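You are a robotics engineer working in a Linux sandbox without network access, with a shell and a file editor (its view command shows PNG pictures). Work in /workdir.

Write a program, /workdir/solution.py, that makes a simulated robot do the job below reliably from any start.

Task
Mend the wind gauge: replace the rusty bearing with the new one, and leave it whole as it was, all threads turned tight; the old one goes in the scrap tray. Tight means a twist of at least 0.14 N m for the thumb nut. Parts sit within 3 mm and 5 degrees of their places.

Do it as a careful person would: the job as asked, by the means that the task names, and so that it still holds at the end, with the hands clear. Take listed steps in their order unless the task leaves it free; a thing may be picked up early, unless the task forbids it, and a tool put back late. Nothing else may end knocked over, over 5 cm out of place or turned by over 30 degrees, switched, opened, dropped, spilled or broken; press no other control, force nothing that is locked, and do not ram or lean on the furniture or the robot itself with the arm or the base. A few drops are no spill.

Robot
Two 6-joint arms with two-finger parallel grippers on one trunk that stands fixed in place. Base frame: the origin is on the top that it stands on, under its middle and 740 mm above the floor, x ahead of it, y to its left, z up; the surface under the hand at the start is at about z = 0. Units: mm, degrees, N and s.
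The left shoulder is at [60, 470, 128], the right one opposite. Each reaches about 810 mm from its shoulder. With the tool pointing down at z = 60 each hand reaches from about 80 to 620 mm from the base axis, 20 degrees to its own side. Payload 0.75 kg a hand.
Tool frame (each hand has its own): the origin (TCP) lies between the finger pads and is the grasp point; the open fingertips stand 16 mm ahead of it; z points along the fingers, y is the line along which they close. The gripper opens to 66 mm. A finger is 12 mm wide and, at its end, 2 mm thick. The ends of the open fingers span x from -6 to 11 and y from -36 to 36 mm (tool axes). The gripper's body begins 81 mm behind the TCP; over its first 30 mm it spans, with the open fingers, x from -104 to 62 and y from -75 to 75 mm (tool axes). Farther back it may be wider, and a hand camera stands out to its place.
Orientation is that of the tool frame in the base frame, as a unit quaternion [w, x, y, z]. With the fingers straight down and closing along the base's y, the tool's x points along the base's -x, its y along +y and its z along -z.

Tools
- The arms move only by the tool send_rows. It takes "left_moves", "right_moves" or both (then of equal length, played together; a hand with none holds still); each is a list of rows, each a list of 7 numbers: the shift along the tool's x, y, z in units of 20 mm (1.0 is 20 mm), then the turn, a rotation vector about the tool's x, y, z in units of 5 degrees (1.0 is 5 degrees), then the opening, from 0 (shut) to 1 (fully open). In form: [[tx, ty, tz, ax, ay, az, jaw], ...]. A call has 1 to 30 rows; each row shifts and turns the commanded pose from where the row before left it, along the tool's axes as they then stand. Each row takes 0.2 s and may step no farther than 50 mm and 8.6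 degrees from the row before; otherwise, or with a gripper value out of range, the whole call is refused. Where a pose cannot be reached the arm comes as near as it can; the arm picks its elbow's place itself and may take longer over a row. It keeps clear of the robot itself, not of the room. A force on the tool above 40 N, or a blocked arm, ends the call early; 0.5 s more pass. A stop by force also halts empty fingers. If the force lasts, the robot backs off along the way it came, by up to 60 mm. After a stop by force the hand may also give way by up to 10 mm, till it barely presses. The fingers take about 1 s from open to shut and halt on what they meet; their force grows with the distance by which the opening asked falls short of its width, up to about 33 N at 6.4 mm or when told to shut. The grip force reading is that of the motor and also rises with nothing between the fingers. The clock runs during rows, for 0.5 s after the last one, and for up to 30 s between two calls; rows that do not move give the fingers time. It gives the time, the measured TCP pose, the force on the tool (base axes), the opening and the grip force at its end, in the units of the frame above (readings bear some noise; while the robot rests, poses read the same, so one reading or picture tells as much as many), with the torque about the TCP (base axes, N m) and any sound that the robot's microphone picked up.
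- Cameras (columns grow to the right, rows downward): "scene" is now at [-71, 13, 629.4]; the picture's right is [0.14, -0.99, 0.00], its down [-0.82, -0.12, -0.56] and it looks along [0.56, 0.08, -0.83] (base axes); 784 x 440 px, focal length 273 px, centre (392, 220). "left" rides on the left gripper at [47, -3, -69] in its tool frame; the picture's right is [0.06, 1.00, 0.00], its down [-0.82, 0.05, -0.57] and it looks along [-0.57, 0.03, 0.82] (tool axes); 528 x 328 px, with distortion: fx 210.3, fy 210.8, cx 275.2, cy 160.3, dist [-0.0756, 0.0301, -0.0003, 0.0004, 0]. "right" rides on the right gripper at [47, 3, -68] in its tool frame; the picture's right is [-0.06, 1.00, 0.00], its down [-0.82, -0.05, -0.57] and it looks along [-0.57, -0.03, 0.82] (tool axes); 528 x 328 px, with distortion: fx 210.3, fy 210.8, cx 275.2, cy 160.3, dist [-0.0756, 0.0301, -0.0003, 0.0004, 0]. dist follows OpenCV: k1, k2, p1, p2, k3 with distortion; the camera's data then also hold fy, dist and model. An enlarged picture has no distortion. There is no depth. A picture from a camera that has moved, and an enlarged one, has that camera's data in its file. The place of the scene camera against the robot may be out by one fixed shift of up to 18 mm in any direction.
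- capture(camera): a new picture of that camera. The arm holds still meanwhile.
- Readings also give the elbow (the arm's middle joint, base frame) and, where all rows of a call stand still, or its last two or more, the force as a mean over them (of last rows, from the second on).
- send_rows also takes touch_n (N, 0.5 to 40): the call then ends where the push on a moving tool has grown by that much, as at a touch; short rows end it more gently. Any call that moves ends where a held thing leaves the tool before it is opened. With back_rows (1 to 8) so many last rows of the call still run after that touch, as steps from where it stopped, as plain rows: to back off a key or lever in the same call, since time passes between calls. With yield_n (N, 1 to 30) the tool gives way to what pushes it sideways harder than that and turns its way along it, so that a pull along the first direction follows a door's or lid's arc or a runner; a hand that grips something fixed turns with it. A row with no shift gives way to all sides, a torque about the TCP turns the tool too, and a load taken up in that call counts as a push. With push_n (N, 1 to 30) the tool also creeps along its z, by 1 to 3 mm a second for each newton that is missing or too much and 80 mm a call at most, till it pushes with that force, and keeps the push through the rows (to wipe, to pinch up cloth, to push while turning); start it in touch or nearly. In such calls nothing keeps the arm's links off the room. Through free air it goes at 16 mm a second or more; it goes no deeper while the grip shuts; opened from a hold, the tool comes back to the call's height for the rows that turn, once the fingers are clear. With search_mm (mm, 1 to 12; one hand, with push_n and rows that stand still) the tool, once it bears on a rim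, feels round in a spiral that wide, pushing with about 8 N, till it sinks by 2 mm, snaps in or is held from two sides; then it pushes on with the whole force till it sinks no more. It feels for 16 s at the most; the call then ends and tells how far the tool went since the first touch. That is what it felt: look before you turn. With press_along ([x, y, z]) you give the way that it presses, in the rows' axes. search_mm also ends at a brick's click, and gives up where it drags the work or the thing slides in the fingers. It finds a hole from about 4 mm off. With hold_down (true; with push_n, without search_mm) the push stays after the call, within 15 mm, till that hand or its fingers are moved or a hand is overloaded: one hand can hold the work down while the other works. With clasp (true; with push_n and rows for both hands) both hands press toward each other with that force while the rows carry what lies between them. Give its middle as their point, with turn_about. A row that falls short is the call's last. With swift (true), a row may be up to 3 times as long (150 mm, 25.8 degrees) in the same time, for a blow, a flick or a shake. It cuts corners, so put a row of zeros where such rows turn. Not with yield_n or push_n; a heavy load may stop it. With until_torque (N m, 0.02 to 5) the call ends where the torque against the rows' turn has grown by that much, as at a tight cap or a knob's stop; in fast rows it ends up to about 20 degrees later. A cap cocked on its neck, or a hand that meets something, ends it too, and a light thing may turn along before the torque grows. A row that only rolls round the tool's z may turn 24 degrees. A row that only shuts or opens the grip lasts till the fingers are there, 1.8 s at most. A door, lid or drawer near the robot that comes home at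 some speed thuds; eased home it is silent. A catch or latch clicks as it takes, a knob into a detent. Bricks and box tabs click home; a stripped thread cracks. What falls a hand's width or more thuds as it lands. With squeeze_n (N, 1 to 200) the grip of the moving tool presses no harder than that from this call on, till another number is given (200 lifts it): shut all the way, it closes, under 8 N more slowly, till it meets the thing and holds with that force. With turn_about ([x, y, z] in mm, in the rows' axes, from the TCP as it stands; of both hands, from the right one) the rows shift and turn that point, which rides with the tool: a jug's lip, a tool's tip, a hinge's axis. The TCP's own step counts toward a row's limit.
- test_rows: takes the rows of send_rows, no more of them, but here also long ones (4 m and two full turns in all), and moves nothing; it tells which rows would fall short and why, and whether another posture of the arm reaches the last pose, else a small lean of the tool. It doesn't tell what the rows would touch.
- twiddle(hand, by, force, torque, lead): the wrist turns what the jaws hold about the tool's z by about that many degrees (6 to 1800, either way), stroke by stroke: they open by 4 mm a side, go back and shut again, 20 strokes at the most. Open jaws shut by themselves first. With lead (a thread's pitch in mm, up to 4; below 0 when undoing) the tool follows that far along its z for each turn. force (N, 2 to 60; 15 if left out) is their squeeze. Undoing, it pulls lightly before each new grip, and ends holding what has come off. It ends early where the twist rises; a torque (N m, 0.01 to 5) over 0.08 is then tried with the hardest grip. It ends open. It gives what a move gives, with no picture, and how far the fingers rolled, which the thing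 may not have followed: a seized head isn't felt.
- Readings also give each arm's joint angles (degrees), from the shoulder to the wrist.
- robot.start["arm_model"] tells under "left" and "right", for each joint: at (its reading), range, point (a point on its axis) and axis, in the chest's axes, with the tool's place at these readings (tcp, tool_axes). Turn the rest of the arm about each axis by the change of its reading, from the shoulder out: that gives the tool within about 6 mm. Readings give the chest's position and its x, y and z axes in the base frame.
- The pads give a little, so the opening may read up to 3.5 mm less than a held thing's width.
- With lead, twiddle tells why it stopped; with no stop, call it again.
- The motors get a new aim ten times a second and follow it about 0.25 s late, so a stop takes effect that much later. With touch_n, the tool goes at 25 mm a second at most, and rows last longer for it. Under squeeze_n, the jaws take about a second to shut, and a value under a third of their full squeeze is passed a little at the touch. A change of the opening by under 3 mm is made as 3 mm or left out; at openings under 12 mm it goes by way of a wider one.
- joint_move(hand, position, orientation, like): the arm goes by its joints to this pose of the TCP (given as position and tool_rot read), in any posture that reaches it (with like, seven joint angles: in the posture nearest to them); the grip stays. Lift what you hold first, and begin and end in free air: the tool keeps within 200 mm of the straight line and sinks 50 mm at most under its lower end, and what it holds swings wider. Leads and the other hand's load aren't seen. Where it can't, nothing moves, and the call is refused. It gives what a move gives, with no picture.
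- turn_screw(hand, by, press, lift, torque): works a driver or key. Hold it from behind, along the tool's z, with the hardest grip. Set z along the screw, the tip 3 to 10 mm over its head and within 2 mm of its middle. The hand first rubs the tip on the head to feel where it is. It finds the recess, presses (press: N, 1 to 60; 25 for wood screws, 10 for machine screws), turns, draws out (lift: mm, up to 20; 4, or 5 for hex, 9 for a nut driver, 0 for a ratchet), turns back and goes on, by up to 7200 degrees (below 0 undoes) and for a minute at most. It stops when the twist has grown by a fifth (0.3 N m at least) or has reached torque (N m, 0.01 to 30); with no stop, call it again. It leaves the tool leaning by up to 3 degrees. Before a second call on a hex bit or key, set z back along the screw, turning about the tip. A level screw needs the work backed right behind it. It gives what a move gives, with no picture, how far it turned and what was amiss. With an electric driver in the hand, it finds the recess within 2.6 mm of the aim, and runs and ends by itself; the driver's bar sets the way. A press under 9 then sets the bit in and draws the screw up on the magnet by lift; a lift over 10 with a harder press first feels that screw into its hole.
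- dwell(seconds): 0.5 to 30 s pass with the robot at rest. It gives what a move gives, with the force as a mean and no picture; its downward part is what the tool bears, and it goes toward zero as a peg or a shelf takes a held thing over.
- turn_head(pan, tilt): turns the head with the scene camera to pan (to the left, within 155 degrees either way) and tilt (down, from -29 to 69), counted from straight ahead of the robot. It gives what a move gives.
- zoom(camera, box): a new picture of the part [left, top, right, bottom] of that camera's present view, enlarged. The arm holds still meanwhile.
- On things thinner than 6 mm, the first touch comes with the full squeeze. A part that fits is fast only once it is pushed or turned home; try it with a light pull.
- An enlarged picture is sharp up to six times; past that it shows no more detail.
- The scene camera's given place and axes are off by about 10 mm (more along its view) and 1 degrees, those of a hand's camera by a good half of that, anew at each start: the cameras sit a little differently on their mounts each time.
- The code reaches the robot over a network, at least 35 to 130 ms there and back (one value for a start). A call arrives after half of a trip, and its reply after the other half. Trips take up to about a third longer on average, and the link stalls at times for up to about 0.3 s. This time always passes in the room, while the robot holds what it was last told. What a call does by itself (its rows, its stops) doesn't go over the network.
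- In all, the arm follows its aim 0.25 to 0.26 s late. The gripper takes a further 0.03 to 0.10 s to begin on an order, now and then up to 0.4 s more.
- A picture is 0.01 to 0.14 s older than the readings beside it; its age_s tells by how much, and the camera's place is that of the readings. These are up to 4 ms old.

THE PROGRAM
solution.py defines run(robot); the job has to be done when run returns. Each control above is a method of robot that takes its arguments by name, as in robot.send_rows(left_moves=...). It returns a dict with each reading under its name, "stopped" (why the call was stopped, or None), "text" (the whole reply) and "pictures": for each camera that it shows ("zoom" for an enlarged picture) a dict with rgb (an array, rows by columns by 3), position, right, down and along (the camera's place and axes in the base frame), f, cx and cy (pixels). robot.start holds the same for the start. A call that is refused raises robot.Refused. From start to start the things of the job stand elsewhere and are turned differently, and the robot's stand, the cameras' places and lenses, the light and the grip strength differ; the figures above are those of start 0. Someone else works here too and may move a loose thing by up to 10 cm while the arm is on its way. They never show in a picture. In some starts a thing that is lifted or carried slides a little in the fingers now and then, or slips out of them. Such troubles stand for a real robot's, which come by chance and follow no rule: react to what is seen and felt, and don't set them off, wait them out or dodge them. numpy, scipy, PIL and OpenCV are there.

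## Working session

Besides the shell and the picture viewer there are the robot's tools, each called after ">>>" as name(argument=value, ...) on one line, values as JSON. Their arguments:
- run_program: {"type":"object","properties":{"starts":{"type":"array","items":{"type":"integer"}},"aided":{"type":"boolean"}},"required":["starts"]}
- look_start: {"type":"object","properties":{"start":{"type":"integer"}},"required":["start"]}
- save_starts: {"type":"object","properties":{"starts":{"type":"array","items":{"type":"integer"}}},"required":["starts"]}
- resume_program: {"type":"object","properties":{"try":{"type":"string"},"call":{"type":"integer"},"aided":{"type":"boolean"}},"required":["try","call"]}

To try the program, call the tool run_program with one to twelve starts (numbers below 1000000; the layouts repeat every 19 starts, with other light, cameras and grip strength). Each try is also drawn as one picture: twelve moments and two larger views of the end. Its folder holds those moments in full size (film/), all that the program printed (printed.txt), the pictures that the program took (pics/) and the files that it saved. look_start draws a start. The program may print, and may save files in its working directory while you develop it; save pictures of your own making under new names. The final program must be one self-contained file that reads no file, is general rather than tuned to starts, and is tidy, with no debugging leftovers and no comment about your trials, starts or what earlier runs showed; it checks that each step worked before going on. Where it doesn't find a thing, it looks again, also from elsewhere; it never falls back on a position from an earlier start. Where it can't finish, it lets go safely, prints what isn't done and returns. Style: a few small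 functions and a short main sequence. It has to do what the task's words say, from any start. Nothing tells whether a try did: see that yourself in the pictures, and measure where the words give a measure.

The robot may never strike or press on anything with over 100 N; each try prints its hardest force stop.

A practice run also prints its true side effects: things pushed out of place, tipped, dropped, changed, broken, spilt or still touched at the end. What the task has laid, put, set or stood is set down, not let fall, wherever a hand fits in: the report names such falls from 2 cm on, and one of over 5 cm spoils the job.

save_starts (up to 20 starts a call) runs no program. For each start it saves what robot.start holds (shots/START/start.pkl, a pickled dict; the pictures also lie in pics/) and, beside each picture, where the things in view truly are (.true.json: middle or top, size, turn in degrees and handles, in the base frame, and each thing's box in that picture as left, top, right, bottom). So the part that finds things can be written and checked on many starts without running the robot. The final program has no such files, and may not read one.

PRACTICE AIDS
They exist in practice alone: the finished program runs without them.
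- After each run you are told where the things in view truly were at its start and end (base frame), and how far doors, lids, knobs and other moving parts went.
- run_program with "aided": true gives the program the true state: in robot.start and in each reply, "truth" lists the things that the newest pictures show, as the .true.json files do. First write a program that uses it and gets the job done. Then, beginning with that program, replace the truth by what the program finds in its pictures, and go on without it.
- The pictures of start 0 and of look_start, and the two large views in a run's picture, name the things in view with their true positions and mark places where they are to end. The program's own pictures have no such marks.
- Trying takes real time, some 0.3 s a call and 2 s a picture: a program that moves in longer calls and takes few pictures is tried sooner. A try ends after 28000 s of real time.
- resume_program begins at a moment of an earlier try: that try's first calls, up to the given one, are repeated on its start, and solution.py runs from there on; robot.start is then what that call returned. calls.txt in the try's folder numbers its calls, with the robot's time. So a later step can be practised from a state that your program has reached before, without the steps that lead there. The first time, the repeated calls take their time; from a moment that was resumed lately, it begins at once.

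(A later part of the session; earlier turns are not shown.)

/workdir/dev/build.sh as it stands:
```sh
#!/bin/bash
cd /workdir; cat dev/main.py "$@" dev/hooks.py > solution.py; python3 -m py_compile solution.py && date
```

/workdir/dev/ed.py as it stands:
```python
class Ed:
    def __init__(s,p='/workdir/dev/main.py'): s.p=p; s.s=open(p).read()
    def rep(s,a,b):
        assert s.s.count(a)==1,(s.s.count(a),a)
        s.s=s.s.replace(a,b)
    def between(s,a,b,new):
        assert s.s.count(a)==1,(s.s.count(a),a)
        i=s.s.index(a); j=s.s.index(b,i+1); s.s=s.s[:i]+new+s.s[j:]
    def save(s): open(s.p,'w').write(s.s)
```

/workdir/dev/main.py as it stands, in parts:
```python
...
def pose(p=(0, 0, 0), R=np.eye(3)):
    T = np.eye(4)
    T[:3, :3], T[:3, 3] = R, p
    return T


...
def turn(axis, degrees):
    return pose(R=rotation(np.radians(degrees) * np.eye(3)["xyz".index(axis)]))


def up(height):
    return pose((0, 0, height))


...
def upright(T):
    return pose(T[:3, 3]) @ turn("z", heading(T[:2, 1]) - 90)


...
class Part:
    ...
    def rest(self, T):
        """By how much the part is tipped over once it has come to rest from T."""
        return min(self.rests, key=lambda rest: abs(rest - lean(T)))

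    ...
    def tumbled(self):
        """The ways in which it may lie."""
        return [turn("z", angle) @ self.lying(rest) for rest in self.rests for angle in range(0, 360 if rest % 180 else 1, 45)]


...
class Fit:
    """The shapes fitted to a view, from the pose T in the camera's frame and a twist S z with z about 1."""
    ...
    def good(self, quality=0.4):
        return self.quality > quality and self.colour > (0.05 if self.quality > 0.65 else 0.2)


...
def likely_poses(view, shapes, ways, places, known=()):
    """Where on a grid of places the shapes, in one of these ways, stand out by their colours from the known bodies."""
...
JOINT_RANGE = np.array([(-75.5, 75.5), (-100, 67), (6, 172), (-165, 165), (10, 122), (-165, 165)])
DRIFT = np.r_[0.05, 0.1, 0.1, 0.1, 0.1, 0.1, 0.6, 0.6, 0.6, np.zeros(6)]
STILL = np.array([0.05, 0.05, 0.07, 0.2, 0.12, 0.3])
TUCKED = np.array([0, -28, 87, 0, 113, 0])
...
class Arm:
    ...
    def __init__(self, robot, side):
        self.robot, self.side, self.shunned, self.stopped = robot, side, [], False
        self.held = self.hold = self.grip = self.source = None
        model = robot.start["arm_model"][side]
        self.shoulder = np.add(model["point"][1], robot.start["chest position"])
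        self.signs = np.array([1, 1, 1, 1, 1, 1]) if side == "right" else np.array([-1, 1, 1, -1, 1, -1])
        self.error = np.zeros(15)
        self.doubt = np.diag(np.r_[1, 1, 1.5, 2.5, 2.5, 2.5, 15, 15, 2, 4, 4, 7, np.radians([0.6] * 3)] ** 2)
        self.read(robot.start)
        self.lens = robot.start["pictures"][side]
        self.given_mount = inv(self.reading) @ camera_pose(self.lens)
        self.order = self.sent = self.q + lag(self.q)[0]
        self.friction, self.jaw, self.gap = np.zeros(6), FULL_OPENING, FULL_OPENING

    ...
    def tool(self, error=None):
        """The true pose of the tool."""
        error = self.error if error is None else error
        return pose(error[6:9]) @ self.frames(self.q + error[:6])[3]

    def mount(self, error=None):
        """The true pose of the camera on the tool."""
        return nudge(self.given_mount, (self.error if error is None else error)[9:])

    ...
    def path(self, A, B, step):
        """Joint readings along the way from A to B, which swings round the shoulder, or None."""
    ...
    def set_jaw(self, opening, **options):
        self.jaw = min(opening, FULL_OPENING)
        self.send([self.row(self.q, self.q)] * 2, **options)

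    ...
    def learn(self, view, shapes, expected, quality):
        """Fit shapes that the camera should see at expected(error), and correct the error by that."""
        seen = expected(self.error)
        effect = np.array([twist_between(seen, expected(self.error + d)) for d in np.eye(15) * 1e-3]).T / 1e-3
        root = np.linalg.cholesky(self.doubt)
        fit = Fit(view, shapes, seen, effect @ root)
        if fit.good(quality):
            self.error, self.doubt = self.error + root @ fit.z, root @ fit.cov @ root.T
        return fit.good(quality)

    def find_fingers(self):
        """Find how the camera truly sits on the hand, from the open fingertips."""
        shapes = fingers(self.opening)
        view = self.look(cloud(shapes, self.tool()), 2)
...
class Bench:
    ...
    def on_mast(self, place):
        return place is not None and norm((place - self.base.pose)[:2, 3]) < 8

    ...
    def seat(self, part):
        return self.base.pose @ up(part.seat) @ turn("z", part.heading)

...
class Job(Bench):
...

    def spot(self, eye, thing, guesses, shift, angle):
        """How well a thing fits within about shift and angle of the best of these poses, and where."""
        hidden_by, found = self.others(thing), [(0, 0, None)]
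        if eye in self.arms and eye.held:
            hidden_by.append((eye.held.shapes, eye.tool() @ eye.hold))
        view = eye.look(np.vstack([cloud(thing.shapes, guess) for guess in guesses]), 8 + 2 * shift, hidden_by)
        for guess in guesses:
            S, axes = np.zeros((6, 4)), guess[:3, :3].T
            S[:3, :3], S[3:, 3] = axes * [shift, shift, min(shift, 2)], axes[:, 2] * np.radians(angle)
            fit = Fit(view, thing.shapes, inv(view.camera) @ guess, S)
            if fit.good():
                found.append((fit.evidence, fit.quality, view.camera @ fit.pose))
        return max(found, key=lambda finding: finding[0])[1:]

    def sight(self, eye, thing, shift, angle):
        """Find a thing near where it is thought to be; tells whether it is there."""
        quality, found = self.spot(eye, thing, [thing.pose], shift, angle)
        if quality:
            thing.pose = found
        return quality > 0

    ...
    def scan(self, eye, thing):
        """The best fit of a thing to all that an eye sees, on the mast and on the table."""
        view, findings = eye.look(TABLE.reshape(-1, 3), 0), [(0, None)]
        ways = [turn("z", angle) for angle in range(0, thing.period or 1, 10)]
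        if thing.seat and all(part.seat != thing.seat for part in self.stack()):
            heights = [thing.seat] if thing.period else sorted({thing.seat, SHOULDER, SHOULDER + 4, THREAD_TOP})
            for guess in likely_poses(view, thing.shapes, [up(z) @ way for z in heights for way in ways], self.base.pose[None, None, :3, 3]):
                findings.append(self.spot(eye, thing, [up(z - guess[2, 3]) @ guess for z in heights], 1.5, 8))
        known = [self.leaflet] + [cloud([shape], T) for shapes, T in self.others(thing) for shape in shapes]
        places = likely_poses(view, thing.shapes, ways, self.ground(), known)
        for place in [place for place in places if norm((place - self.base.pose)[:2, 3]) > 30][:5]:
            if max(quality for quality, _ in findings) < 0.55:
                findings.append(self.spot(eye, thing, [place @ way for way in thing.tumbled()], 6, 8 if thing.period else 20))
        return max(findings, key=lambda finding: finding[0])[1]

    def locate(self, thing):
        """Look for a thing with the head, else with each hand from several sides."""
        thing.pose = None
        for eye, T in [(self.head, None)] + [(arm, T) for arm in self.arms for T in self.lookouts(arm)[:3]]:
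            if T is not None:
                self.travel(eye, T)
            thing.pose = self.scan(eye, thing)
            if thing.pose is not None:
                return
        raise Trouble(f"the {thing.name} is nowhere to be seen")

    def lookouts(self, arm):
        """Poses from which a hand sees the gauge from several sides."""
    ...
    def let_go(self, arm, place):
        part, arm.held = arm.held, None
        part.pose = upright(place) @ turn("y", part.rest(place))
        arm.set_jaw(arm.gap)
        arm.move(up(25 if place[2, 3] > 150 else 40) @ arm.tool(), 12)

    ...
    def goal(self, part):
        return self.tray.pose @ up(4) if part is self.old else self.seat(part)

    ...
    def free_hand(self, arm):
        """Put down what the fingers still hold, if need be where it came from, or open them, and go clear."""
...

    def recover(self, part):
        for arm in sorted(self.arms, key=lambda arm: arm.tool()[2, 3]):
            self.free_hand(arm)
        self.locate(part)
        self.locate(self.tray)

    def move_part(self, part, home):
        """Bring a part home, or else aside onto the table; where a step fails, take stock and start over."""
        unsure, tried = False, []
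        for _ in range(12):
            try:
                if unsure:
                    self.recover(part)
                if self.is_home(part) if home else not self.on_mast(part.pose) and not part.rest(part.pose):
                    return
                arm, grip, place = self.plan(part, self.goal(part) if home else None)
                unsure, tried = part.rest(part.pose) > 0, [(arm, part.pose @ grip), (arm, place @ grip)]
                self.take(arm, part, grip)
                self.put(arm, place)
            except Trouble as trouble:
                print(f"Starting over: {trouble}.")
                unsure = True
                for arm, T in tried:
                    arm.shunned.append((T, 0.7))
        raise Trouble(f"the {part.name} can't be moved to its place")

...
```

```bash
cd /workdir && cp dev/main.py dev/main_v5.py && python3 - <<'EOF'
import sys
sys.path.insert(0,'dev')
from ed import Ed
e=Ed()
e.rep('''DRIFT = np.r_[0.05, 0.1, 0.1, 0.1, 0.1, 0.1, 0.6, 0.6, 0.6, np.zeros(6)]
''','''# Deviations of an arm's error, which holds the offsets of its joints, of its stand and of its camera's mount.
FIRST_DOUBT = np.r_[1, 1, 1.5, 2.5, 2.5, 2.5, 15, 15, 2, 4, 4, 7, np.radians([0.6] * 3)]
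DRIFT = np.r_[0.05, 0.1, 0.1, 0.1, 0.1, 0.1, 0.6, 0.6, 0.6, np.zeros(6)]
SURPRISE = np.r_[0.173 * FIRST_DOUBT[:9], np.zeros(6)]
''')
e.rep('''        self.error = np.zeros(15)
        self.doubt = np.diag(np.r_[1, 1, 1.5, 2.5, 2.5, 2.5, 15, 15, 2, 4, 4, 7, np.radians([0.6] * 3)] ** 2)
''','''        self.error, self.doubt = np.zeros(15), np.diag(FIRST_DOUBT ** 2)
''')
e.rep('''        fit = Fit(view, shapes, seen, effect @ root)
        if fit.good(quality):
''','''        fit = Fit(view, shapes, seen, effect @ root)
        if fit.quality < 0.72:
            wider = np.linalg.cholesky(self.doubt + np.diag(SURPRISE ** 2))
            refit = Fit(view, shapes, seen, effect @ wider)
            if refit.quality > fit.quality + 0.02:
                fit, root = refit, wider
        if fit.good(quality):
''')
e.rep('''    def spot(self, eye, thing, guesses, shift, angle):
        """How well a thing fits within about shift and angle of the best of these poses, and where."""''','''    def spot(self, eye, thing, guesses, shift, rise, angle):
        """How well a thing fits within about shift, rise and angle of the best of these poses, and where."""''')
e.rep("axes * [shift, shift, min(shift, 2)], axes[:, 2]","axes * [shift, shift, rise], axes[:, 2]")
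e.rep("self.spot(eye, thing, [thing.pose], shift, angle)","self.spot(eye, thing, [thing.pose], shift, min(shift, 2), angle)")
e.rep('''            for guess in likely_poses(view, thing.shapes, [up(z) @ way for z in heights for way in ways], self.base.pose[None, None, :3, 3]):
                findings.append(self.spot(eye, thing, [up(z - guess[2, 3]) @ guess for z in heights], 1.5, 8))
''','''            foot = self.base.pose[None, None, :3, 3]
            for guess in likely_poses(view, thing.shapes, [up(z) @ way for z in heights for way in ways], foot):
                findings.append(self.spot(eye, thing, [up(z - guess[2, 3]) @ guess for z in heights], 0.7, 2, 8))
''')
e.rep('''                findings.append(self.spot(eye, thing, [place @ way for way in thing.tumbled()], 6, 8 if thing.period else 20))
''','''                guesses = [place @ way for way in thing.tumbled()]
                findings.append(self.spot(eye, thing, guesses, 6, 2, 8 if thing.period else 20))
''')
e.rep('''    def locate(self, thing):
        """Look for a thing with the head, else with each hand from several sides."""
        thing.pose = None
        for eye, T in [(self.head, None)] + [(arm, T) for arm in self.arms for T in self.lookouts(arm)[:3]]:
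''','''    def locate(self, thing, first=0):
        """Look for a thing with the head, else with each hand from several sides, beginning at this outlook."""
        thing.pose = None
        outlooks = [(self.head, None)] + [(arm, T) for arm in self.arms for T in self.lookouts(arm)[:3]]
        for eye, T in outlooks[first:] + outlooks[:first]:
''')
e.rep('''    def recover(self, part):
        for arm in sorted(self.arms, key=lambda arm: arm.tool()[2, 3]):
            self.free_hand(arm)
        self.locate(part)
''','''    def recover(self, part, failures):
        """Empty the hands and find the part again, from elsewhere if that has not helped so far."""
        for arm in sorted(self.arms, key=lambda arm: arm.tool()[2, 3]):
            self.free_hand(arm)
        self.locate(part, max(failures - 2, 0))
''')
e.rep("        unsure, tried = False, []\n","        unsure, tried, failures = False, [], 0\n")
e.rep("self.recover(part)","self.recover(part, failures)")
e.rep("                unsure = True\n","                unsure, failures = True, failures + 1\n")
e.rep('''        part.pose = upright(place) @ turn("y", part.rest(place))
        arm.set_jaw(arm.gap)
''','''        part.pose = upright(place) @ turn("y", part.rest(place))
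        arm.set_jaw(arm.gap if self.on_mast(place) else part.width + 10)
''')
e.rep("return self.tray.pose @ up(4) if part is self.old else self.seat(part)","return up(4 - self.tray.pose[2, 3]) @ self.tray.pose if part is self.old else self.seat(part)")
e.save()
EOF
grep -n "spot(" dev/main.py; dev/build.sh
```

```text
924:    def spot(self, eye, thing, guesses, shift, rise, angle):
940:        quality, found = self.spot(eye, thing, [thing.pose], shift, min(shift, 2), angle)
972:                findings.append(self.spot(eye, thing, [up(z - guess[2, 3]) @ guess for z in heights], 0.7, 2, 8))
978:                findings.append(self.spot(eye, thing, guesses, 6, 2, 8 if thing.period else 20))
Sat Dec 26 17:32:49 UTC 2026
```

>>> run_program(starts=[1023,2000,2001,2002,2003,2004,2005,2006,2007,2008,2009,2010], aided=true)

```text
start 1023: the program ran to its end; ended at 1201 s after 677 calls; force stops 0; side effects: none; picture: runs/026_start1023/film.png
truly, at the start (base frame, mm): new bearing middle [129.0, 256.0, 7.0], turned -90.0 degrees; wind vane middle [226.0, 16.0, 97.0], turned -90.0 degrees; long spacer middle [226.0, 10.0, 114.0], turned -90.0 degrees; brass bush middle [226.0, 10.0, 136.0], turned -90.0 degrees; cup rotor middle [224.0, -5.0, 162.0], turned -90.0 degrees; rain hood middle [226.0, 10.0, 174.0], turned -90.0 degrees; thumb nut middle [226.0, 10.0, 192.0], turned -90.0 degrees; rusty bearing middle [226.0, 10.0, 67.0], turned -90.0 degrees; scrap tray top [176.0, -320.0, 4.0], turned -90.0 degrees; scrap tray middle [176.0, -320.0, 15.0], turned -90.0 degrees; leaflet middle [440.0, 367.0, 133.0], turned -94.0 degrees
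truly, at the end (base frame, mm): new bearing middle [226.0, 10.0, 67.0], turned -49.0 degrees; wind vane middle [226.0, 16.0, 97.0], turned -90.0 degrees; long spacer middle [227.0, 10.0, 114.0], turned -93.0 degrees; brass bush middle [226.0, 10.0, 136.0], turned -57.0 degrees; cup rotor middle [224.0, -5.0, 162.0], turned -91.0 degrees; rain hood middle [226.0, 10.0, 174.0], turned -79.0 degrees; thumb nut middle [431.0, -367.0, 9.0], turned -60.0 degrees; rusty bearing middle [176.0, -317.0, 11.0], turned 14.0 degrees; scrap tray top [176.0, -319.0, 4.0], turned -90.0 degrees; leaflet middle [440.0, 367.0, 133.0], turned -94.0 degrees; scrap tray middle [176.0, -319.0, 15.0], turned -90.0 degrees
[837s] Starting over: there is no way to move the nut.
[854s] Starting over: there is no way to move the nut.
[854s] Starting over: there is no way to move the nut.
[893s] Starting over: there is no way to move the nut.
[986s] Starting over: there is no way to move the nut.
[1016s] Starting over: there is no way to move the nut.
[1053s] Starting over: there is no way to move the nut.
[1090s] Starting over: there is no way to move the nut.
[1122s] Starting over: there is no way to move the nut.
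[1153s] Starting over: there is no way to move the nut.
[1153s] Starting over: there is no way to move the nut.
[1153s] Starting over: there is no way to move the nut.
[1153s] Giving up: the nut can't be moved to its place. Not done: put the nut in its place.

start 2000: the program ran to its end; ended at 1030 s after 614 calls; force stops 0; side effects: none; picture: runs/026_start2000/film.png
truly, at the start (base frame, mm): new bearing middle [57.0, 278.0, 7.0], turned -73.0 degrees; wind vane middle [226.0, 66.0, 97.0], turned -90.0 degrees; long spacer middle [226.0, 60.0, 114.0], turned -90.0 degrees; brass bush middle [226.0, 60.0, 136.0], turned -90.0 degrees; cup rotor middle [224.0, 45.0, 162.0], turned -90.0 degrees; rain hood middle [226.0, 60.0, 174.0], turned -90.0 degrees; thumb nut middle [226.0, 60.0, 192.0], turned -90.0 degrees; rusty bearing middle [226.0, 60.0, 67.0], turned -90.0 degrees; scrap tray top [176.0, -270.0, 4.0], turned -90.0 degrees; scrap tray middle [176.0, -270.0, 15.0], turned -90.0 degrees; leaflet middle [392.0, 515.0, 133.0], turned -93.0 degrees
truly, at the end (base frame, mm): new bearing middle [226.0, 60.0, 67.0], turned 17.0 degrees; wind vane middle [226.0, 66.0, 97.0], turned -89.0 degrees; long spacer middle [226.0, 59.0, 114.0], turned -82.0 degrees; brass bush middle [226.0, 60.0, 136.0], turned -39.0 degrees; cup rotor middle [224.0, 44.0, 162.0], turned -90.0 degrees; rain hood middle [226.0, 60.0, 174.0], turned -50.0 degrees; thumb nut middle [226.0, 60.0, 192.0], turned 144.0 degrees; rusty bearing middle [182.0, -269.0, 11.0], turned 1.0 degrees; scrap tray top [176.0, -270.0, 4.0], turned -90.0 degrees; leaflet middle [392.0, 515.0, 133.0], turned -93.0 degrees; scrap tray middle [176.0, -270.0, 15.0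], turned -90.0 degrees
[1018s] The wind gauge is mended.

start 2001: the program ran to its end; ended at 998 s after 630 calls; force stops 0; side effects: none; picture: runs/026_start2001/film.png
truly, at the start (base frame, mm): new bearing middle [394.0, 121.0, 7.0], turned 10.0 degrees; wind vane middle [226.0, 166.0, 97.0], turned -90.0 degrees; long spacer middle [226.0, 160.0, 114.0], turned -90.0 degrees; brass bush middle [226.0, 160.0, 136.0], turned -90.0 degrees; cup rotor middle [224.0, 145.0, 162.0], turned -90.0 degrees; rain hood middle [226.0, 160.0, 174.0], turned -90.0 degrees; thumb nut middle [226.0, 160.0, 192.0], turned -90.0 degrees; rusty bearing middle [226.0, 160.0, 67.0], turned -90.0 degrees; scrap tray top [176.0, -170.0, 4.0], turned -90.0 degrees; leaflet middle [505.0, 444.0, 133.0], turned -86.0 degrees
truly, at the end (base frame, mm): new bearing middle [226.0, 160.0, 67.0], turned 7.0 degrees; wind vane middle [226.0, 166.0, 97.0], turned -90.0 degrees; long spacer middle [226.0, 160.0, 114.0], turned -79.0 degrees; brass bush middle [226.0, 160.0, 136.0], turned -99.0 degrees; cup rotor middle [224.0, 145.0, 162.0], turned -89.0 degrees; rain hood middle [226.0, 160.0, 174.0], turned -20.0 degrees; thumb nut middle [226.0, 160.0, 192.0], turned 142.0 degrees; rusty bearing middle [177.0, -170.0, 11.0], turned -11.0 degrees; scrap tray top [176.0, -170.0, 4.0], turned -90.0 degrees; leaflet middle [505.0, 444.0, 133.0], turned -86.0 degrees
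[409s] Starting over: the rusty bearing slipped out.
[548s] Starting over: the vane slipped out.
[987s] The wind gauge is mended.

start 2002: the program ran to its end; ended at 1236 s after 797 calls; force stops 0; side effects: none; picture: runs/026_start2002/film.png
truly, at the start (base frame, mm): new bearing middle [169.0, 380.0, 7.0], turned -35.0 degrees; wind vane middle [226.0, 66.0, 97.0], turned -90.0 degrees; long spacer middle [226.0, 60.0, 114.0], turned -90.0 degrees; brass bush middle [226.0, 60.0, 136.0], turned -90.0 degrees; cup rotor middle [224.0, 45.0, 162.0], turned -90.0 degrees; rain hood middle [226.0, 60.0, 174.0], turned -90.0 degrees; thumb nut middle [226.0, 60.0, 192.0], turned -90.0 degrees; rusty bearing middle [226.0, 60.0, 67.0], turned -90.0 degrees; scrap tray top [176.0, -270.0, 4.0], turned -90.0 degrees; scrap tray middle [176.0, -270.0, 15.0], turned -90.0 degrees; leaflet middle [419.0, 496.0, 133.0], turned -80.0 degrees
truly, at the end (base frame, mm): new bearing middle [226.0, 60.0, 67.0], turned 46.0 degrees; wind vane middle [226.0, 66.0, 97.0], turned -89.0 degrees; long spacer middle [226.0, 60.0, 114.0], turned -79.0 degrees; brass bush middle [226.0, 60.0, 136.0], turned -68.0 degrees; cup rotor middle [225.0, 45.0, 162.0], turned -85.0 degrees; rain hood middle [226.0, 60.0, 174.0], turned 9.0 degrees; thumb nut middle [226.0, 60.0, 192.0], turned 152.0 degrees; rusty bearing middle [181.0, -271.0, 11.0], turned 13.0 degrees; scrap tray top [175.0, -271.0, 4.0], turned -90.0 degrees; leaflet middle [419.0, 496.0, 133.0], turned -80.0 degrees; scrap tray middle [175.0, -271.0, 15.0], turned -90.0 degrees
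[748s] Starting over: the fingers missed the rotor.
[966s] Starting over: the nut doesn't take the thread.
[1223s] The wind gauge is mended.

start 2003: the program ran to its end; ended at 1000 s after 664 calls; force stops 0; side effects: none; picture: runs/026_start2003/film.png
truly, at the start (base frame, mm): new bearing middle [198.0, 399.0, 7.0], turned -62.0 degrees; wind vane middle [276.0, 116.0, 97.0], turned -90.0 degrees; long spacer middle [276.0, 110.0, 114.0], turned -90.0 degrees; brass bush middle [276.0, 110.0, 136.0], turned -90.0 degrees; cup rotor middle [274.0, 95.0, 162.0], turned -90.0 degrees; rain hood middle [276.0, 110.0, 174.0], turned -90.0 degrees; thumb nut middle [276.0, 110.0, 192.0], turned -90.0 degrees; rusty bearing middle [276.0, 110.0, 67.0], turned -90.0 degrees; scrap tray top [226.0, -220.0, 4.0], turned -90.0 degrees; scrap tray middle [226.0, -220.0, 15.0], turned -90.0 degrees; leaflet middle [470.0, 488.0, 133.0], turned -93.0 degrees
truly, at the end (base frame, mm): new bearing middle [276.0, 110.0, 67.0], turned 153.0 degrees; wind vane middle [276.0, 116.0, 97.0], turned -90.0 degrees; long spacer middle [276.0, 110.0, 114.0], turned -81.0 degrees; brass bush middle [276.0, 110.0, 136.0], turned -118.0 degrees; cup rotor middle [274.0, 95.0, 162.0], turned -90.0 degrees; rain hood middle [276.0, 110.0, 174.0], turned -62.0 degrees; thumb nut middle [276.0, 110.0, 192.0], turned 154.0 degrees; rusty bearing middle [229.0, -220.0, 11.0], turned -120.0 degrees; scrap tray top [226.0, -220.0, 4.0], turned -90.0 degrees; leaflet middle [470.0, 488.0, 133.0], turned -93.0 degrees; scrap tray middle [226.0, -220.0, 15.0], turned -90.0 degrees
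[446s] Starting over: the left arm was stopped.
[988s] The wind gauge is mended.

start 2004: the program ran to its end; ended at 1005 s after 694 calls; force stops 0; side effects: none; picture: runs/026_start2004/film.png
truly, at the start (base frame, mm): new bearing middle [142.0, 289.0, 7.0], turned 145.0 degrees; wind vane middle [326.0, -34.0, 97.0], turned -90.0 degrees; long spacer middle [326.0, -40.0, 114.0], turned -90.0 degrees; brass bush middle [326.0, -40.0, 136.0], turned -90.0 degrees; cup rotor middle [324.0, -55.0, 162.0], turned -90.0 degrees; rain hood middle [326.0, -40.0, 174.0], turned -90.0 degrees; thumb nut middle [326.0, -40.0, 192.0], turned -90.0 degrees; rusty bearing middle [326.0, -40.0, 67.0], turned -90.0 degrees; scrap tray top [276.0, -370.0, 4.0], turned -90.0 degrees; leaflet middle [510.0, 403.0, 133.0], turned -81.0 degrees; scrap tray middle [276.0, -370.0, 15.0], turned -90.0 degrees
truly, at the end (base frame, mm): new bearing middle [326.0, -40.0, 67.0], turned -127.0 degrees; wind vane middle [326.0, -34.0, 97.0], turned -92.0 degrees; long spacer middle [326.0, -40.0, 114.0], turned -81.0 degrees; brass bush middle [327.0, -40.0, 136.0], turned -40.0 degrees; cup rotor middle [324.0, -55.0, 162.0], turned -88.0 degrees; rain hood middle [326.0, -40.0, 174.0], turned -52.0 degrees; thumb nut middle [326.0, -40.0, 192.0], turned 141.0 degrees; rusty bearing middle [278.0, -371.0, 11.0], turned -142.0 degrees; scrap tray top [276.0, -373.0, 4.0], turned -90.0 degrees; scrap tray middle [276.0, -373.0, 15.0], turned -90.0 degrees; leaflet middle [510.0, 403.0, 133.0], turned -81.0 degrees
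[994s] The wind gauge is mended.

start 2005: the program ran to its end; ended at 1239 s after 625 calls; force stops 0; side effects: none; picture: runs/026_start2005/film.png
truly, at the start (base frame, mm): new bearing middle [294.0, 202.0, 7.0], turned 76.0 degrees; wind vane middle [226.0, 66.0, 97.0], turned -90.0 degrees; long spacer middle [226.0, 60.0, 114.0], turned -90.0 degrees; brass bush middle [226.0, 60.0, 136.0], turned -90.0 degrees; cup rotor middle [224.0, 45.0, 162.0], turned -90.0 degrees; rain hood middle [226.0, 60.0, 174.0], turned -90.0 degrees; thumb nut middle [226.0, 60.0, 192.0], turned -90.0 degrees; rusty bearing middle [226.0, 60.0, 67.0], turned -90.0 degrees; scrap tray top [176.0, -270.0, 4.0], turned -90.0 degrees; scrap tray middle [176.0, -270.0, 15.0], turned -90.0 degrees
truly, at the end (base frame, mm): new bearing middle [226.0, 60.0, 67.0], turned -173.0 degrees; wind vane middle [427.0, 98.0, 23.0], turned -60.0 degrees; long spacer middle [404.0, -352.0, 16.0], turned -122.0 degrees; brass bush middle [313.0, -202.0, 6.0], turned -101.0 degrees; cup rotor middle [217.0, 239.0, 20.0], turned -47.0 degrees; rain hood middle [405.0, -261.0, 8.0], turned -163.0 degrees; thumb nut middle [132.0, 305.0, 9.0], turned 4.0 degrees; rusty bearing middle [181.0, -273.0, 11.0], turned 13.0 degrees; scrap tray top [175.0, -274.0, 4.0], turned -90.0 degrees; leaflet middle [466.0, 486.0, 133.0], turned -92.0 degrees; scrap tray middle [175.0, -274.0, 15.0], turned -90.0 degrees
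[423s] Starting over: the vane slipped out.
[535s] Starting over: the new bearing isn't where it was.
[586s] Starting over: the new bearing isn't where it was.
[643s] Starting over: there is no way to move the new bearing.
[704s] Starting over: the fingers missed the new bearing.
[756s] Starting over: the new bearing isn't where it was.
[809s] Starting over: the new bearing isn't where it was.
[857s] Starting over: the new bearing isn't where it was.
[921s] Starting over: the new bearing isn't where it was.
[981s] Starting over: the new bearing isn't where it was.
[1042s] Starting over: the new bearing isn't where it was.
[1106s] Starting over: the new bearing isn't where it was.
[1228s] Giving up: the new bearing can't be moved to its place. Not done: put the new bearing in its place, put the vane in its place, put the spacer in its place, put the bush in its place, put the rotor in its place, put the hood in its place, put the nut in its place.

start 2006: the program ran to its end; ended at 1043 s after 708 calls; force stops 0; side effects: none; picture: runs/026_start2006/film.png
truly, at the start (base frame, mm): new bearing middle [233.0, 248.0, 7.0], turned 80.0 degrees; wind vane middle [226.0, 116.0, 97.0], turned -90.0 degrees; long spacer middle [226.0, 110.0, 114.0], turned -90.0 degrees; brass bush middle [226.0, 110.0, 136.0], turned -90.0 degrees; cup rotor middle [224.0, 95.0, 162.0], turned -90.0 degrees; rain hood middle [226.0, 110.0, 174.0], turned -90.0 degrees; thumb nut middle [226.0, 110.0, 192.0], turned -90.0 degrees; rusty bearing middle [226.0, 110.0, 67.0], turned -90.0 degrees; scrap tray top [176.0, -220.0, 4.0], turned -90.0 degrees; leaflet middle [436.0, 494.0, 133.0], turned -79.0 degrees; scrap tray middle [176.0, -220.0, 15.0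], turned -90.0 degrees
truly, at the end (base frame, mm): new bearing middle [226.0, 110.0, 67.0], turned 85.0 degrees; wind vane middle [226.0, 116.0, 97.0], turned -88.0 degrees; long spacer middle [226.0, 109.0, 114.0], turned -81.0 degrees; brass bush middle [226.0, 109.0, 136.0], turned -83.0 degrees; cup rotor middle [224.0, 95.0, 162.0], turned -90.0 degrees; rain hood middle [226.0, 109.0, 174.0], turned -81.0 degrees; thumb nut middle [226.0, 110.0, 192.0], turned 123.0 degrees; rusty bearing middle [182.0, -220.0, 11.0], turned 1.0 degrees; scrap tray top [176.0, -220.0, 4.0], turned -90.0 degrees; leaflet middle [436.0, 494.0, 133.0], turned -79.0 degrees
[270s] Starting over: the hood slipped out.
[527s] Starting over: the new bearing slipped out.
[1033s] The wind gauge is mended.

start 2007: the program ran to its end; ended at 919 s after 598 calls; force stops 0; side effects: none; picture: runs/026_start2007/film.png
truly, at the start (base frame, mm): new bearing middle [273.0, 246.0, 7.0], turned -125.0 degrees; wind vane middle [276.0, 116.0, 97.0], turned -90.0 degrees; long spacer middle [276.0, 110.0, 114.0], turned -90.0 degrees; brass bush middle [276.0, 110.0, 136.0], turned -90.0 degrees; cup rotor middle [274.0, 95.0, 162.0], turned -90.0 degrees; rain hood middle [276.0, 110.0, 174.0], turned -90.0 degrees; thumb nut middle [276.0, 110.0, 192.0], turned -90.0 degrees; rusty bearing middle [276.0, 110.0, 67.0], turned -90.0 degrees; scrap tray top [226.0, -220.0, 4.0], turned -90.0 degrees; scrap tray middle [226.0, -220.0, 15.0], turned -90.0 degrees
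truly, at the end (base frame, mm): new bearing middle [276.0, 110.0, 67.0], turned 154.0 degrees; wind vane middle [276.0, 116.0, 97.0], turned -90.0 degrees; long spacer middle [276.0, 110.0, 114.0], turned -73.0 degrees; brass bush middle [276.0, 110.0, 136.0], turned -112.0 degrees; cup rotor middle [274.0, 95.0, 162.0], turned -90.0 degrees; rain hood middle [276.0, 110.0, 174.0], turned -92.0 degrees; thumb nut middle [276.0, 110.0, 192.0], turned 140.0 degrees; rusty bearing middle [225.0, -221.0, 11.0], turned 12.0 degrees; scrap tray top [226.0, -220.0, 4.0], turned -90.0 degrees; leaflet middle [420.0, 543.0, 133.0], turned -86.0 degrees; scrap tray middle [226.0, -220.0, 15.0], turned -90.0 degrees
[642s] Starting over: the hood isn't where it was.
[908s] The wind gauge is mended.

start 2008: the program ran to its end; ended at 957 s after 594 calls; force stops 0; side effects: none; picture: runs/026_start2008/film.png
truly, at the start (base frame, mm): new bearing middle [165.0, 363.0, 7.0], turned -19.0 degrees; wind vane middle [276.0, 166.0, 97.0], turned -90.0 degrees; long spacer middle [276.0, 160.0, 114.0], turned -90.0 degrees; brass bush middle [276.0, 160.0, 136.0], turned -90.0 degrees; cup rotor middle [274.0, 145.0, 162.0], turned -90.0 degrees; rain hood middle [276.0, 160.0, 174.0], turned -90.0 degrees; thumb nut middle [276.0, 160.0, 192.0], turned -90.0 degrees; rusty bearing middle [276.0, 160.0, 67.0], turned -90.0 degrees; scrap tray top [226.0, -170.0, 4.0], turned -90.0 degrees; leaflet middle [505.0, 485.0, 133.0], turned -76.0 degrees; scrap tray middle [226.0, -170.0, 15.0], turned -90.0 degrees
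truly, at the end (base frame, mm): new bearing middle [276.0, 160.0, 67.0], turned 87.0 degrees; wind vane middle [276.0, 166.0, 97.0], turned -89.0 degrees; long spacer middle [276.0, 160.0, 114.0], turned -80.0 degrees; brass bush middle [276.0, 160.0, 136.0], turned -52.0 degrees; cup rotor middle [274.0, 144.0, 162.0], turned -91.0 degrees; rain hood middle [276.0, 160.0, 174.0], turned -63.0 degrees; thumb nut middle [276.0, 160.0, 192.0], turned 149.0 degrees; rusty bearing middle [227.0, -170.0, 11.0], turned 21.0 degrees; scrap tray top [226.0, -170.0, 4.0], turned -90.0 degrees; leaflet middle [505.0, 485.0, 133.0], turned -76.0 degrees
[599s] Starting over: the bush isn't where it was.
[946s] The wind gauge is mended.

start 2009: the program ran to its end; ended at 1024 s after 665 calls; force stops 0; side effects: none; picture: runs/026_start2009/film.png
truly, at the start (base frame, mm): new bearing middle [103.0, 301.0, 7.0], turned -24.0 degrees; wind vane middle [326.0, 66.0, 97.0], turned -90.0 degrees; long spacer middle [326.0, 60.0, 114.0], turned -90.0 degrees; brass bush middle [326.0, 60.0, 136.0], turned -90.0 degrees; cup rotor middle [324.0, 45.0, 162.0], turned -90.0 degrees; rain hood middle [326.0, 60.0, 174.0], turned -90.0 degrees; thumb nut middle [326.0, 60.0, 192.0], turned -90.0 degrees; rusty bearing middle [326.0, 60.0, 67.0], turned -90.0 degrees; scrap tray top [276.0, -270.0, 4.0], turned -90.0 degrees; scrap tray middle [276.0, -270.0, 15.0], turned -90.0 degrees
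truly, at the end (base frame, mm): new bearing middle [326.0, 60.0, 67.0], turned 97.0 degrees; wind vane middle [326.0, 66.0, 97.0], turned -90.0 degrees; long spacer middle [326.0, 60.0, 114.0], turned -72.0 degrees; brass bush middle [326.0, 59.0, 136.0], turned -100.0 degrees; cup rotor middle [324.0, 45.0, 162.0], turned -89.0 degrees; rain hood middle [326.0, 60.0, 174.0], turned -20.0 degrees; thumb nut middle [326.0, 60.0, 192.0], turned 165.0 degrees; rusty bearing middle [279.0, -271.0, 11.0], turned -141.0 degrees; scrap tray top [276.0, -271.0, 4.0], turned -90.0 degrees; leaflet middle [522.0, 489.0, 133.0], turned -97.0 degrees; scrap tray middle [276.0, -271.0, 15.0], turned -90.0 degrees
[1011s] The wind gauge is mended.

start 2010: the program ran to its end; ended at 910 s after 588 calls; force stops 0; side effects: none; picture: runs/026_start2010/film.png
truly, at the start (base frame, mm): new bearing middle [139.0, 344.0, 7.0], turned -160.0 degrees; wind vane middle [276.0, 116.0, 97.0], turned -90.0 degrees; long spacer middle [276.0, 110.0, 114.0], turned -90.0 degrees; brass bush middle [276.0, 110.0, 136.0], turned -90.0 degrees; cup rotor middle [274.0, 95.0, 162.0], turned -90.0 degrees; rain hood middle [276.0, 110.0, 174.0], turned -90.0 degrees; thumb nut middle [276.0, 110.0, 192.0], turned -90.0 degrees; rusty bearing middle [276.0, 110.0, 67.0], turned -90.0 degrees; scrap tray top [226.0, -220.0, 4.0], turned -90.0 degrees; leaflet middle [515.0, 467.0, 133.0], turned -79.0 degrees; scrap tray middle [226.0, -220.0, 15.0], turned -90.0 degrees
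truly, at the end (base frame, mm): new bearing middle [276.0, 109.0, 67.0], turned 7.0 degrees; wind vane middle [276.0, 116.0, 97.0], turned -90.0 degrees; long spacer middle [276.0, 110.0, 114.0], turned -70.0 degrees; brass bush middle [277.0, 110.0, 136.0], turned -100.0 degrees; cup rotor middle [274.0, 95.0, 162.0], turned -90.0 degrees; rain hood middle [276.0, 110.0, 174.0], turned -60.0 degrees; thumb nut middle [276.0, 110.0, 192.0], turned 152.0 degrees; rusty bearing middle [228.0, -219.0, 11.0], turned -141.0 degrees; scrap tray top [226.0, -220.0, 4.0], turned -90.0 degrees; leaflet middle [515.0, 467.0, 133.0], turned -79.0 degrees; scrap tray middle [226.0, -220.0, 15.0], turned -90.0 degrees
[428s] Starting over: the new bearing isn't where it was.
[899s] The wind gauge is mended.
```

```bash
cd /workdir && grep -E "plan|PRINT|done" runs/026_start1023/log.txt | cut -c1-150 | head -50; echo; grep -E "plan|PRINT|done" runs/026_start2005/log.txt | cut -c1-150 | tail -32
```

```text
[106s c48] plan right tilt 0 [225.91  14.67 184.  ] -> [ 440. -360.    0.] shunned 0 rest 0->0 cpu 1.0
[256s c135] done nut [ 441.49 -358.76    0.81] -50.0 truth ([431.0, -367.0, 9.0], -60.0, 0)
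[256s c137] plan right tilt 10 [225.91  14.67 166.  ] -> [ 170. -150.    0.] shunned 0 rest 0->0 cpu 0.9
[286s c156] done hood [ 169.59 -147.99    0.1 ] -10.0 truth ([166.0, -152.0, 8.0], -100.0, 0)
[286s c158] plan right tilt 10 [225.93  13.59 142.96] -> [ 350. -270.    0.] shunned 0 rest 0->0 cpu 1.3
[316s c176] done rotor [ 348.55 -268.67    0.91] 23.0 truth ([337.0, -290.0, 20.0], -98.0, 0)
[316s c178] plan right tilt 15 [225.91  14.67 130.  ] -> [ 260. -150.    0.] shunned 0 rest 0->0 cpu 0.9
[344s c196] done bush [ 260.89 -147.62    0.26] 10.0 truth ([256.0, -153.0, 6.0], -80.0, 0)
[354s c201] plan left tilt 15 [225.91  14.67  98.  ] -> [140. 150.   0.] shunned 0 rest 0->0 cpu 1.0
[384s c221] done spacer [140.36 147.5    0.32] -10.0 truth ([142.0, 143.0, 16.0], -112.0, 0)
[395s c226] plan right tilt 30 [225.71  14.47  73.84] -> [380. -60.   0.] shunned 0 rest 0->0 cpu 1.3
[424s c244] done vane [379.83 -58.3    0.94] -100.3 truth ([379.0, -59.0, 23.0], -101.0, 0)
[424s c246] plan right tilt 30 [225.91  14.67  60.  ] -> [ 173.28 -317.53    4.  ] shunned 0 rest 0->0 cpu 0.1
[456s c269] done rusty bearing [ 181.75 -311.97    4.87] 111.3 truth ([176.0, -317.0, 11.0], 14.0, 0)
[469s c275] plan left tilt 30 [128.27 262.15   0.56] -> [225.91  14.67  60.  ] shunned 0 rest 0->0 cpu 0.1
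[516s c309] done new bearing [226.1   14.62  59.18] 40.0 truth ([226.0, 10.0, 67.0], -49.0, 0)
[527s c314] plan right tilt 30 [379.83 -58.3    0.94] -> [225.91  14.67  74.  ] shunned 0 rest 0->0 cpu 0.1
[586s c354] plan left tilt 30 [226.21  15.    73.1 ] -> [225.91  14.67  74.  ] shunned 0 rest 0->0 cpu 0.1
[630s c384] done vane [225.85  15.07  73.84] -90.0 truth ([226.0, 16.0, 97.0], -90.0, 0)
[630s c386] plan left tilt 15 [140.36 147.5    0.32] -> [225.91  14.67  98.  ] shunned 0 rest 0->0 cpu 0.1
[676s c421] done spacer [225.78  15.57  97.71] 10.0 truth ([226.0, 10.0, 114.0], -93.0, 0)
[687s c426] plan right tilt 15 [ 260.89 -147.62    0.26] -> [225.91  14.67 130.  ] shunned 0 rest 0->0 cpu 0.1
[731s c460] done bush [225.49  14.77 128.8 ] 40.0 truth ([226.0, 10.0, 136.0], -57.0, 0)
[731s c462] plan right tilt 10 [ 348.55 -268.67    0.91] -> [225.91  14.67 142.  ] shunned 0 rest 0->0 cpu 0.0
[788s c500] done rotor [226.23  14.89 141.67] 30.9 truth ([224.0, -5.0, 162.0], -91.0, 0)
[788s c502] plan right tilt 10 [ 169.59 -147.99    0.1 ] -> [225.91  14.67 166.  ] shunned 0 rest 0->0 cpu 0.1
[837s c541] done hood [225.7   14.66 165.77] 10.0 truth ([226.0, 10.0, 174.0], -79.0, 0)
[837s c541] PRINT Starting over: there is no way to move the nut.
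[854s c552] PRINT Starting over: there is no way to move the nut.
[854s c560] PRINT Starting over: there is no way to move the nut.
[893s c569] PRINT Starting over: there is no way to move the nut.
[986s c599] PRINT Starting over: there is no way to move the nut.
[1016s c613] PRINT Starting over: there is no way to move the nut.
[1053s c626] PRINT Starting over: there is no way to move the nut.
[1090s c637] PRINT Starting over: there is no way to move the nut.
[1122s c650] PRINT Starting over: there is no way to move the nut.
[1153s c661] PRINT Starting over: there is no way to move the nut.
[1153s c669] PRINT Starting over: there is no way to move the nut.
[1153s c677] PRINT Starting over: there is no way to move the nut.
[1153s c677] PRINT Giving up: the nut can't be moved to its place. Not done: put the nut in its place.

[367s c202] done bush [ 321.27 -208.97   -1.98] -10.0 truth ([313.0, -202.0, 6.0], -101.0, 0)
[367s c204] plan right tilt 15 [237.79  54.54  98.  ] -> [ 410. -360.    0.] shunned 0 rest 0->0 cpu 1.0
[401s c228] done spacer [ 410.84 -360.09   -2.44] -30.0 truth ([404.0, -352.0, 16.0], -122.0, 0)
[409s c233] plan left tilt 30 [237.68  54.4   74.02] -> [410.  90.   0.] shunned 0 rest 0->0 cpu 1.2
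[423s c240] PRINT Starting over: the vane slipped out.
[436s c251] plan left tilt 30 [237.4   54.62  73.83] -> [440.  90.   0.] shunned 2 rest 0->0 cpu 1.5
[476s c274] done vane [440.72  89.75  -1.97] -60.4 truth ([427.0, 98.0, 23.0], -60.0, 0)
[488s c279] plan right tilt 30 [237.79  54.54  60.  ] -> [ 186.34 -278.19    4.  ] shunned 0 rest 0->0 cpu 0.1
[524s c305] done rusty bearing [ 187.73 -278.23    2.41] 99.6 truth ([181.0, -273.0, 11.0], 13.0, 0)
[524s c307] plan right tilt 115 [233.41 -28.75  16.87] -> [286.5  -96.06  17.5 ] shunned 0 rest 90->90 cpu 2.2
[535s c311] PRINT Starting over: the new bearing isn't where it was.
[546s c326] plan right tilt 45 [235.26 -14.24  26.45] -> [ 350. -120.    0.] shunned 2 rest 90->0 cpu 1.3
[586s c329] PRINT Starting over: the new bearing isn't where it was.
[643s c349] PRINT Starting over: there is no way to move the new bearing.
[655s c369] plan left tilt 110 [293.79 120.64  17.19] -> [348.78 113.11  17.5 ] shunned 2 rest 90->90 cpu 1.4
[704s c377] PRINT Starting over: the fingers missed the new bearing.
[724s c395] plan left tilt 65 [204.37 117.83  17.82] -> [385.36  25.5   17.5 ] shunned 4 rest 90->90 cpu 1.5
[756s c398] PRINT Starting over: the new bearing isn't where it was.
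[801s c420] plan left tilt 30 [303.31 199.54  -0.43] -> [237.79  54.54  60.  ] shunned 6 rest 0->0 cpu 0.1
[809s c423] PRINT Starting over: the new bearing isn't where it was.
[849s c439] plan left tilt 30 [308.7  192.68  -1.12] -> [237.79  54.54  60.  ] shunned 8 rest 0->0 cpu 0.1
[857s c444] PRINT Starting over: the new bearing isn't where it was.
[911s c469] plan left tilt 75 [140.04  41.29  17.47] -> [381.22  23.11  17.5 ] shunned 10 rest 90->90 cpu 1.2
[921s c472] PRINT Starting over: the new bearing isn't where it was.
[972s c495] plan left tilt 30 [308.93 192.68  -1.53] -> [237.79  54.54  60.  ] shunned 12 rest 0->0 cpu 0.1
[981s c500] PRINT Starting over: the new bearing isn't where it was.
[1034s c523] plan right tilt 45 [234.92 -14.24  26.44] -> [ 320. -300.    0.] shunned 6 rest 90->0 cpu 1.0
[1042s c526] PRINT Starting over: the new bearing isn't where it was.
[1098s c550] plan right tilt 45 [234.89 -14.23  26.44] -> [ 230. -120.    0.] shunned 8 rest 90->0 cpu 1.0
[1106s c553] PRINT Starting over: the new bearing isn't where it was.
[1146s c586] plan left tilt 30 [304.91 199.5   -0.59] -> [237.79  54.54  60.  ] shunned 14 rest 0->0 cpu 0.1
[1228s c622] PRINT Giving up: the new bearing can't be moved to its place. Not done: put the new bearing in its place, put the vane in its place, put 
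```

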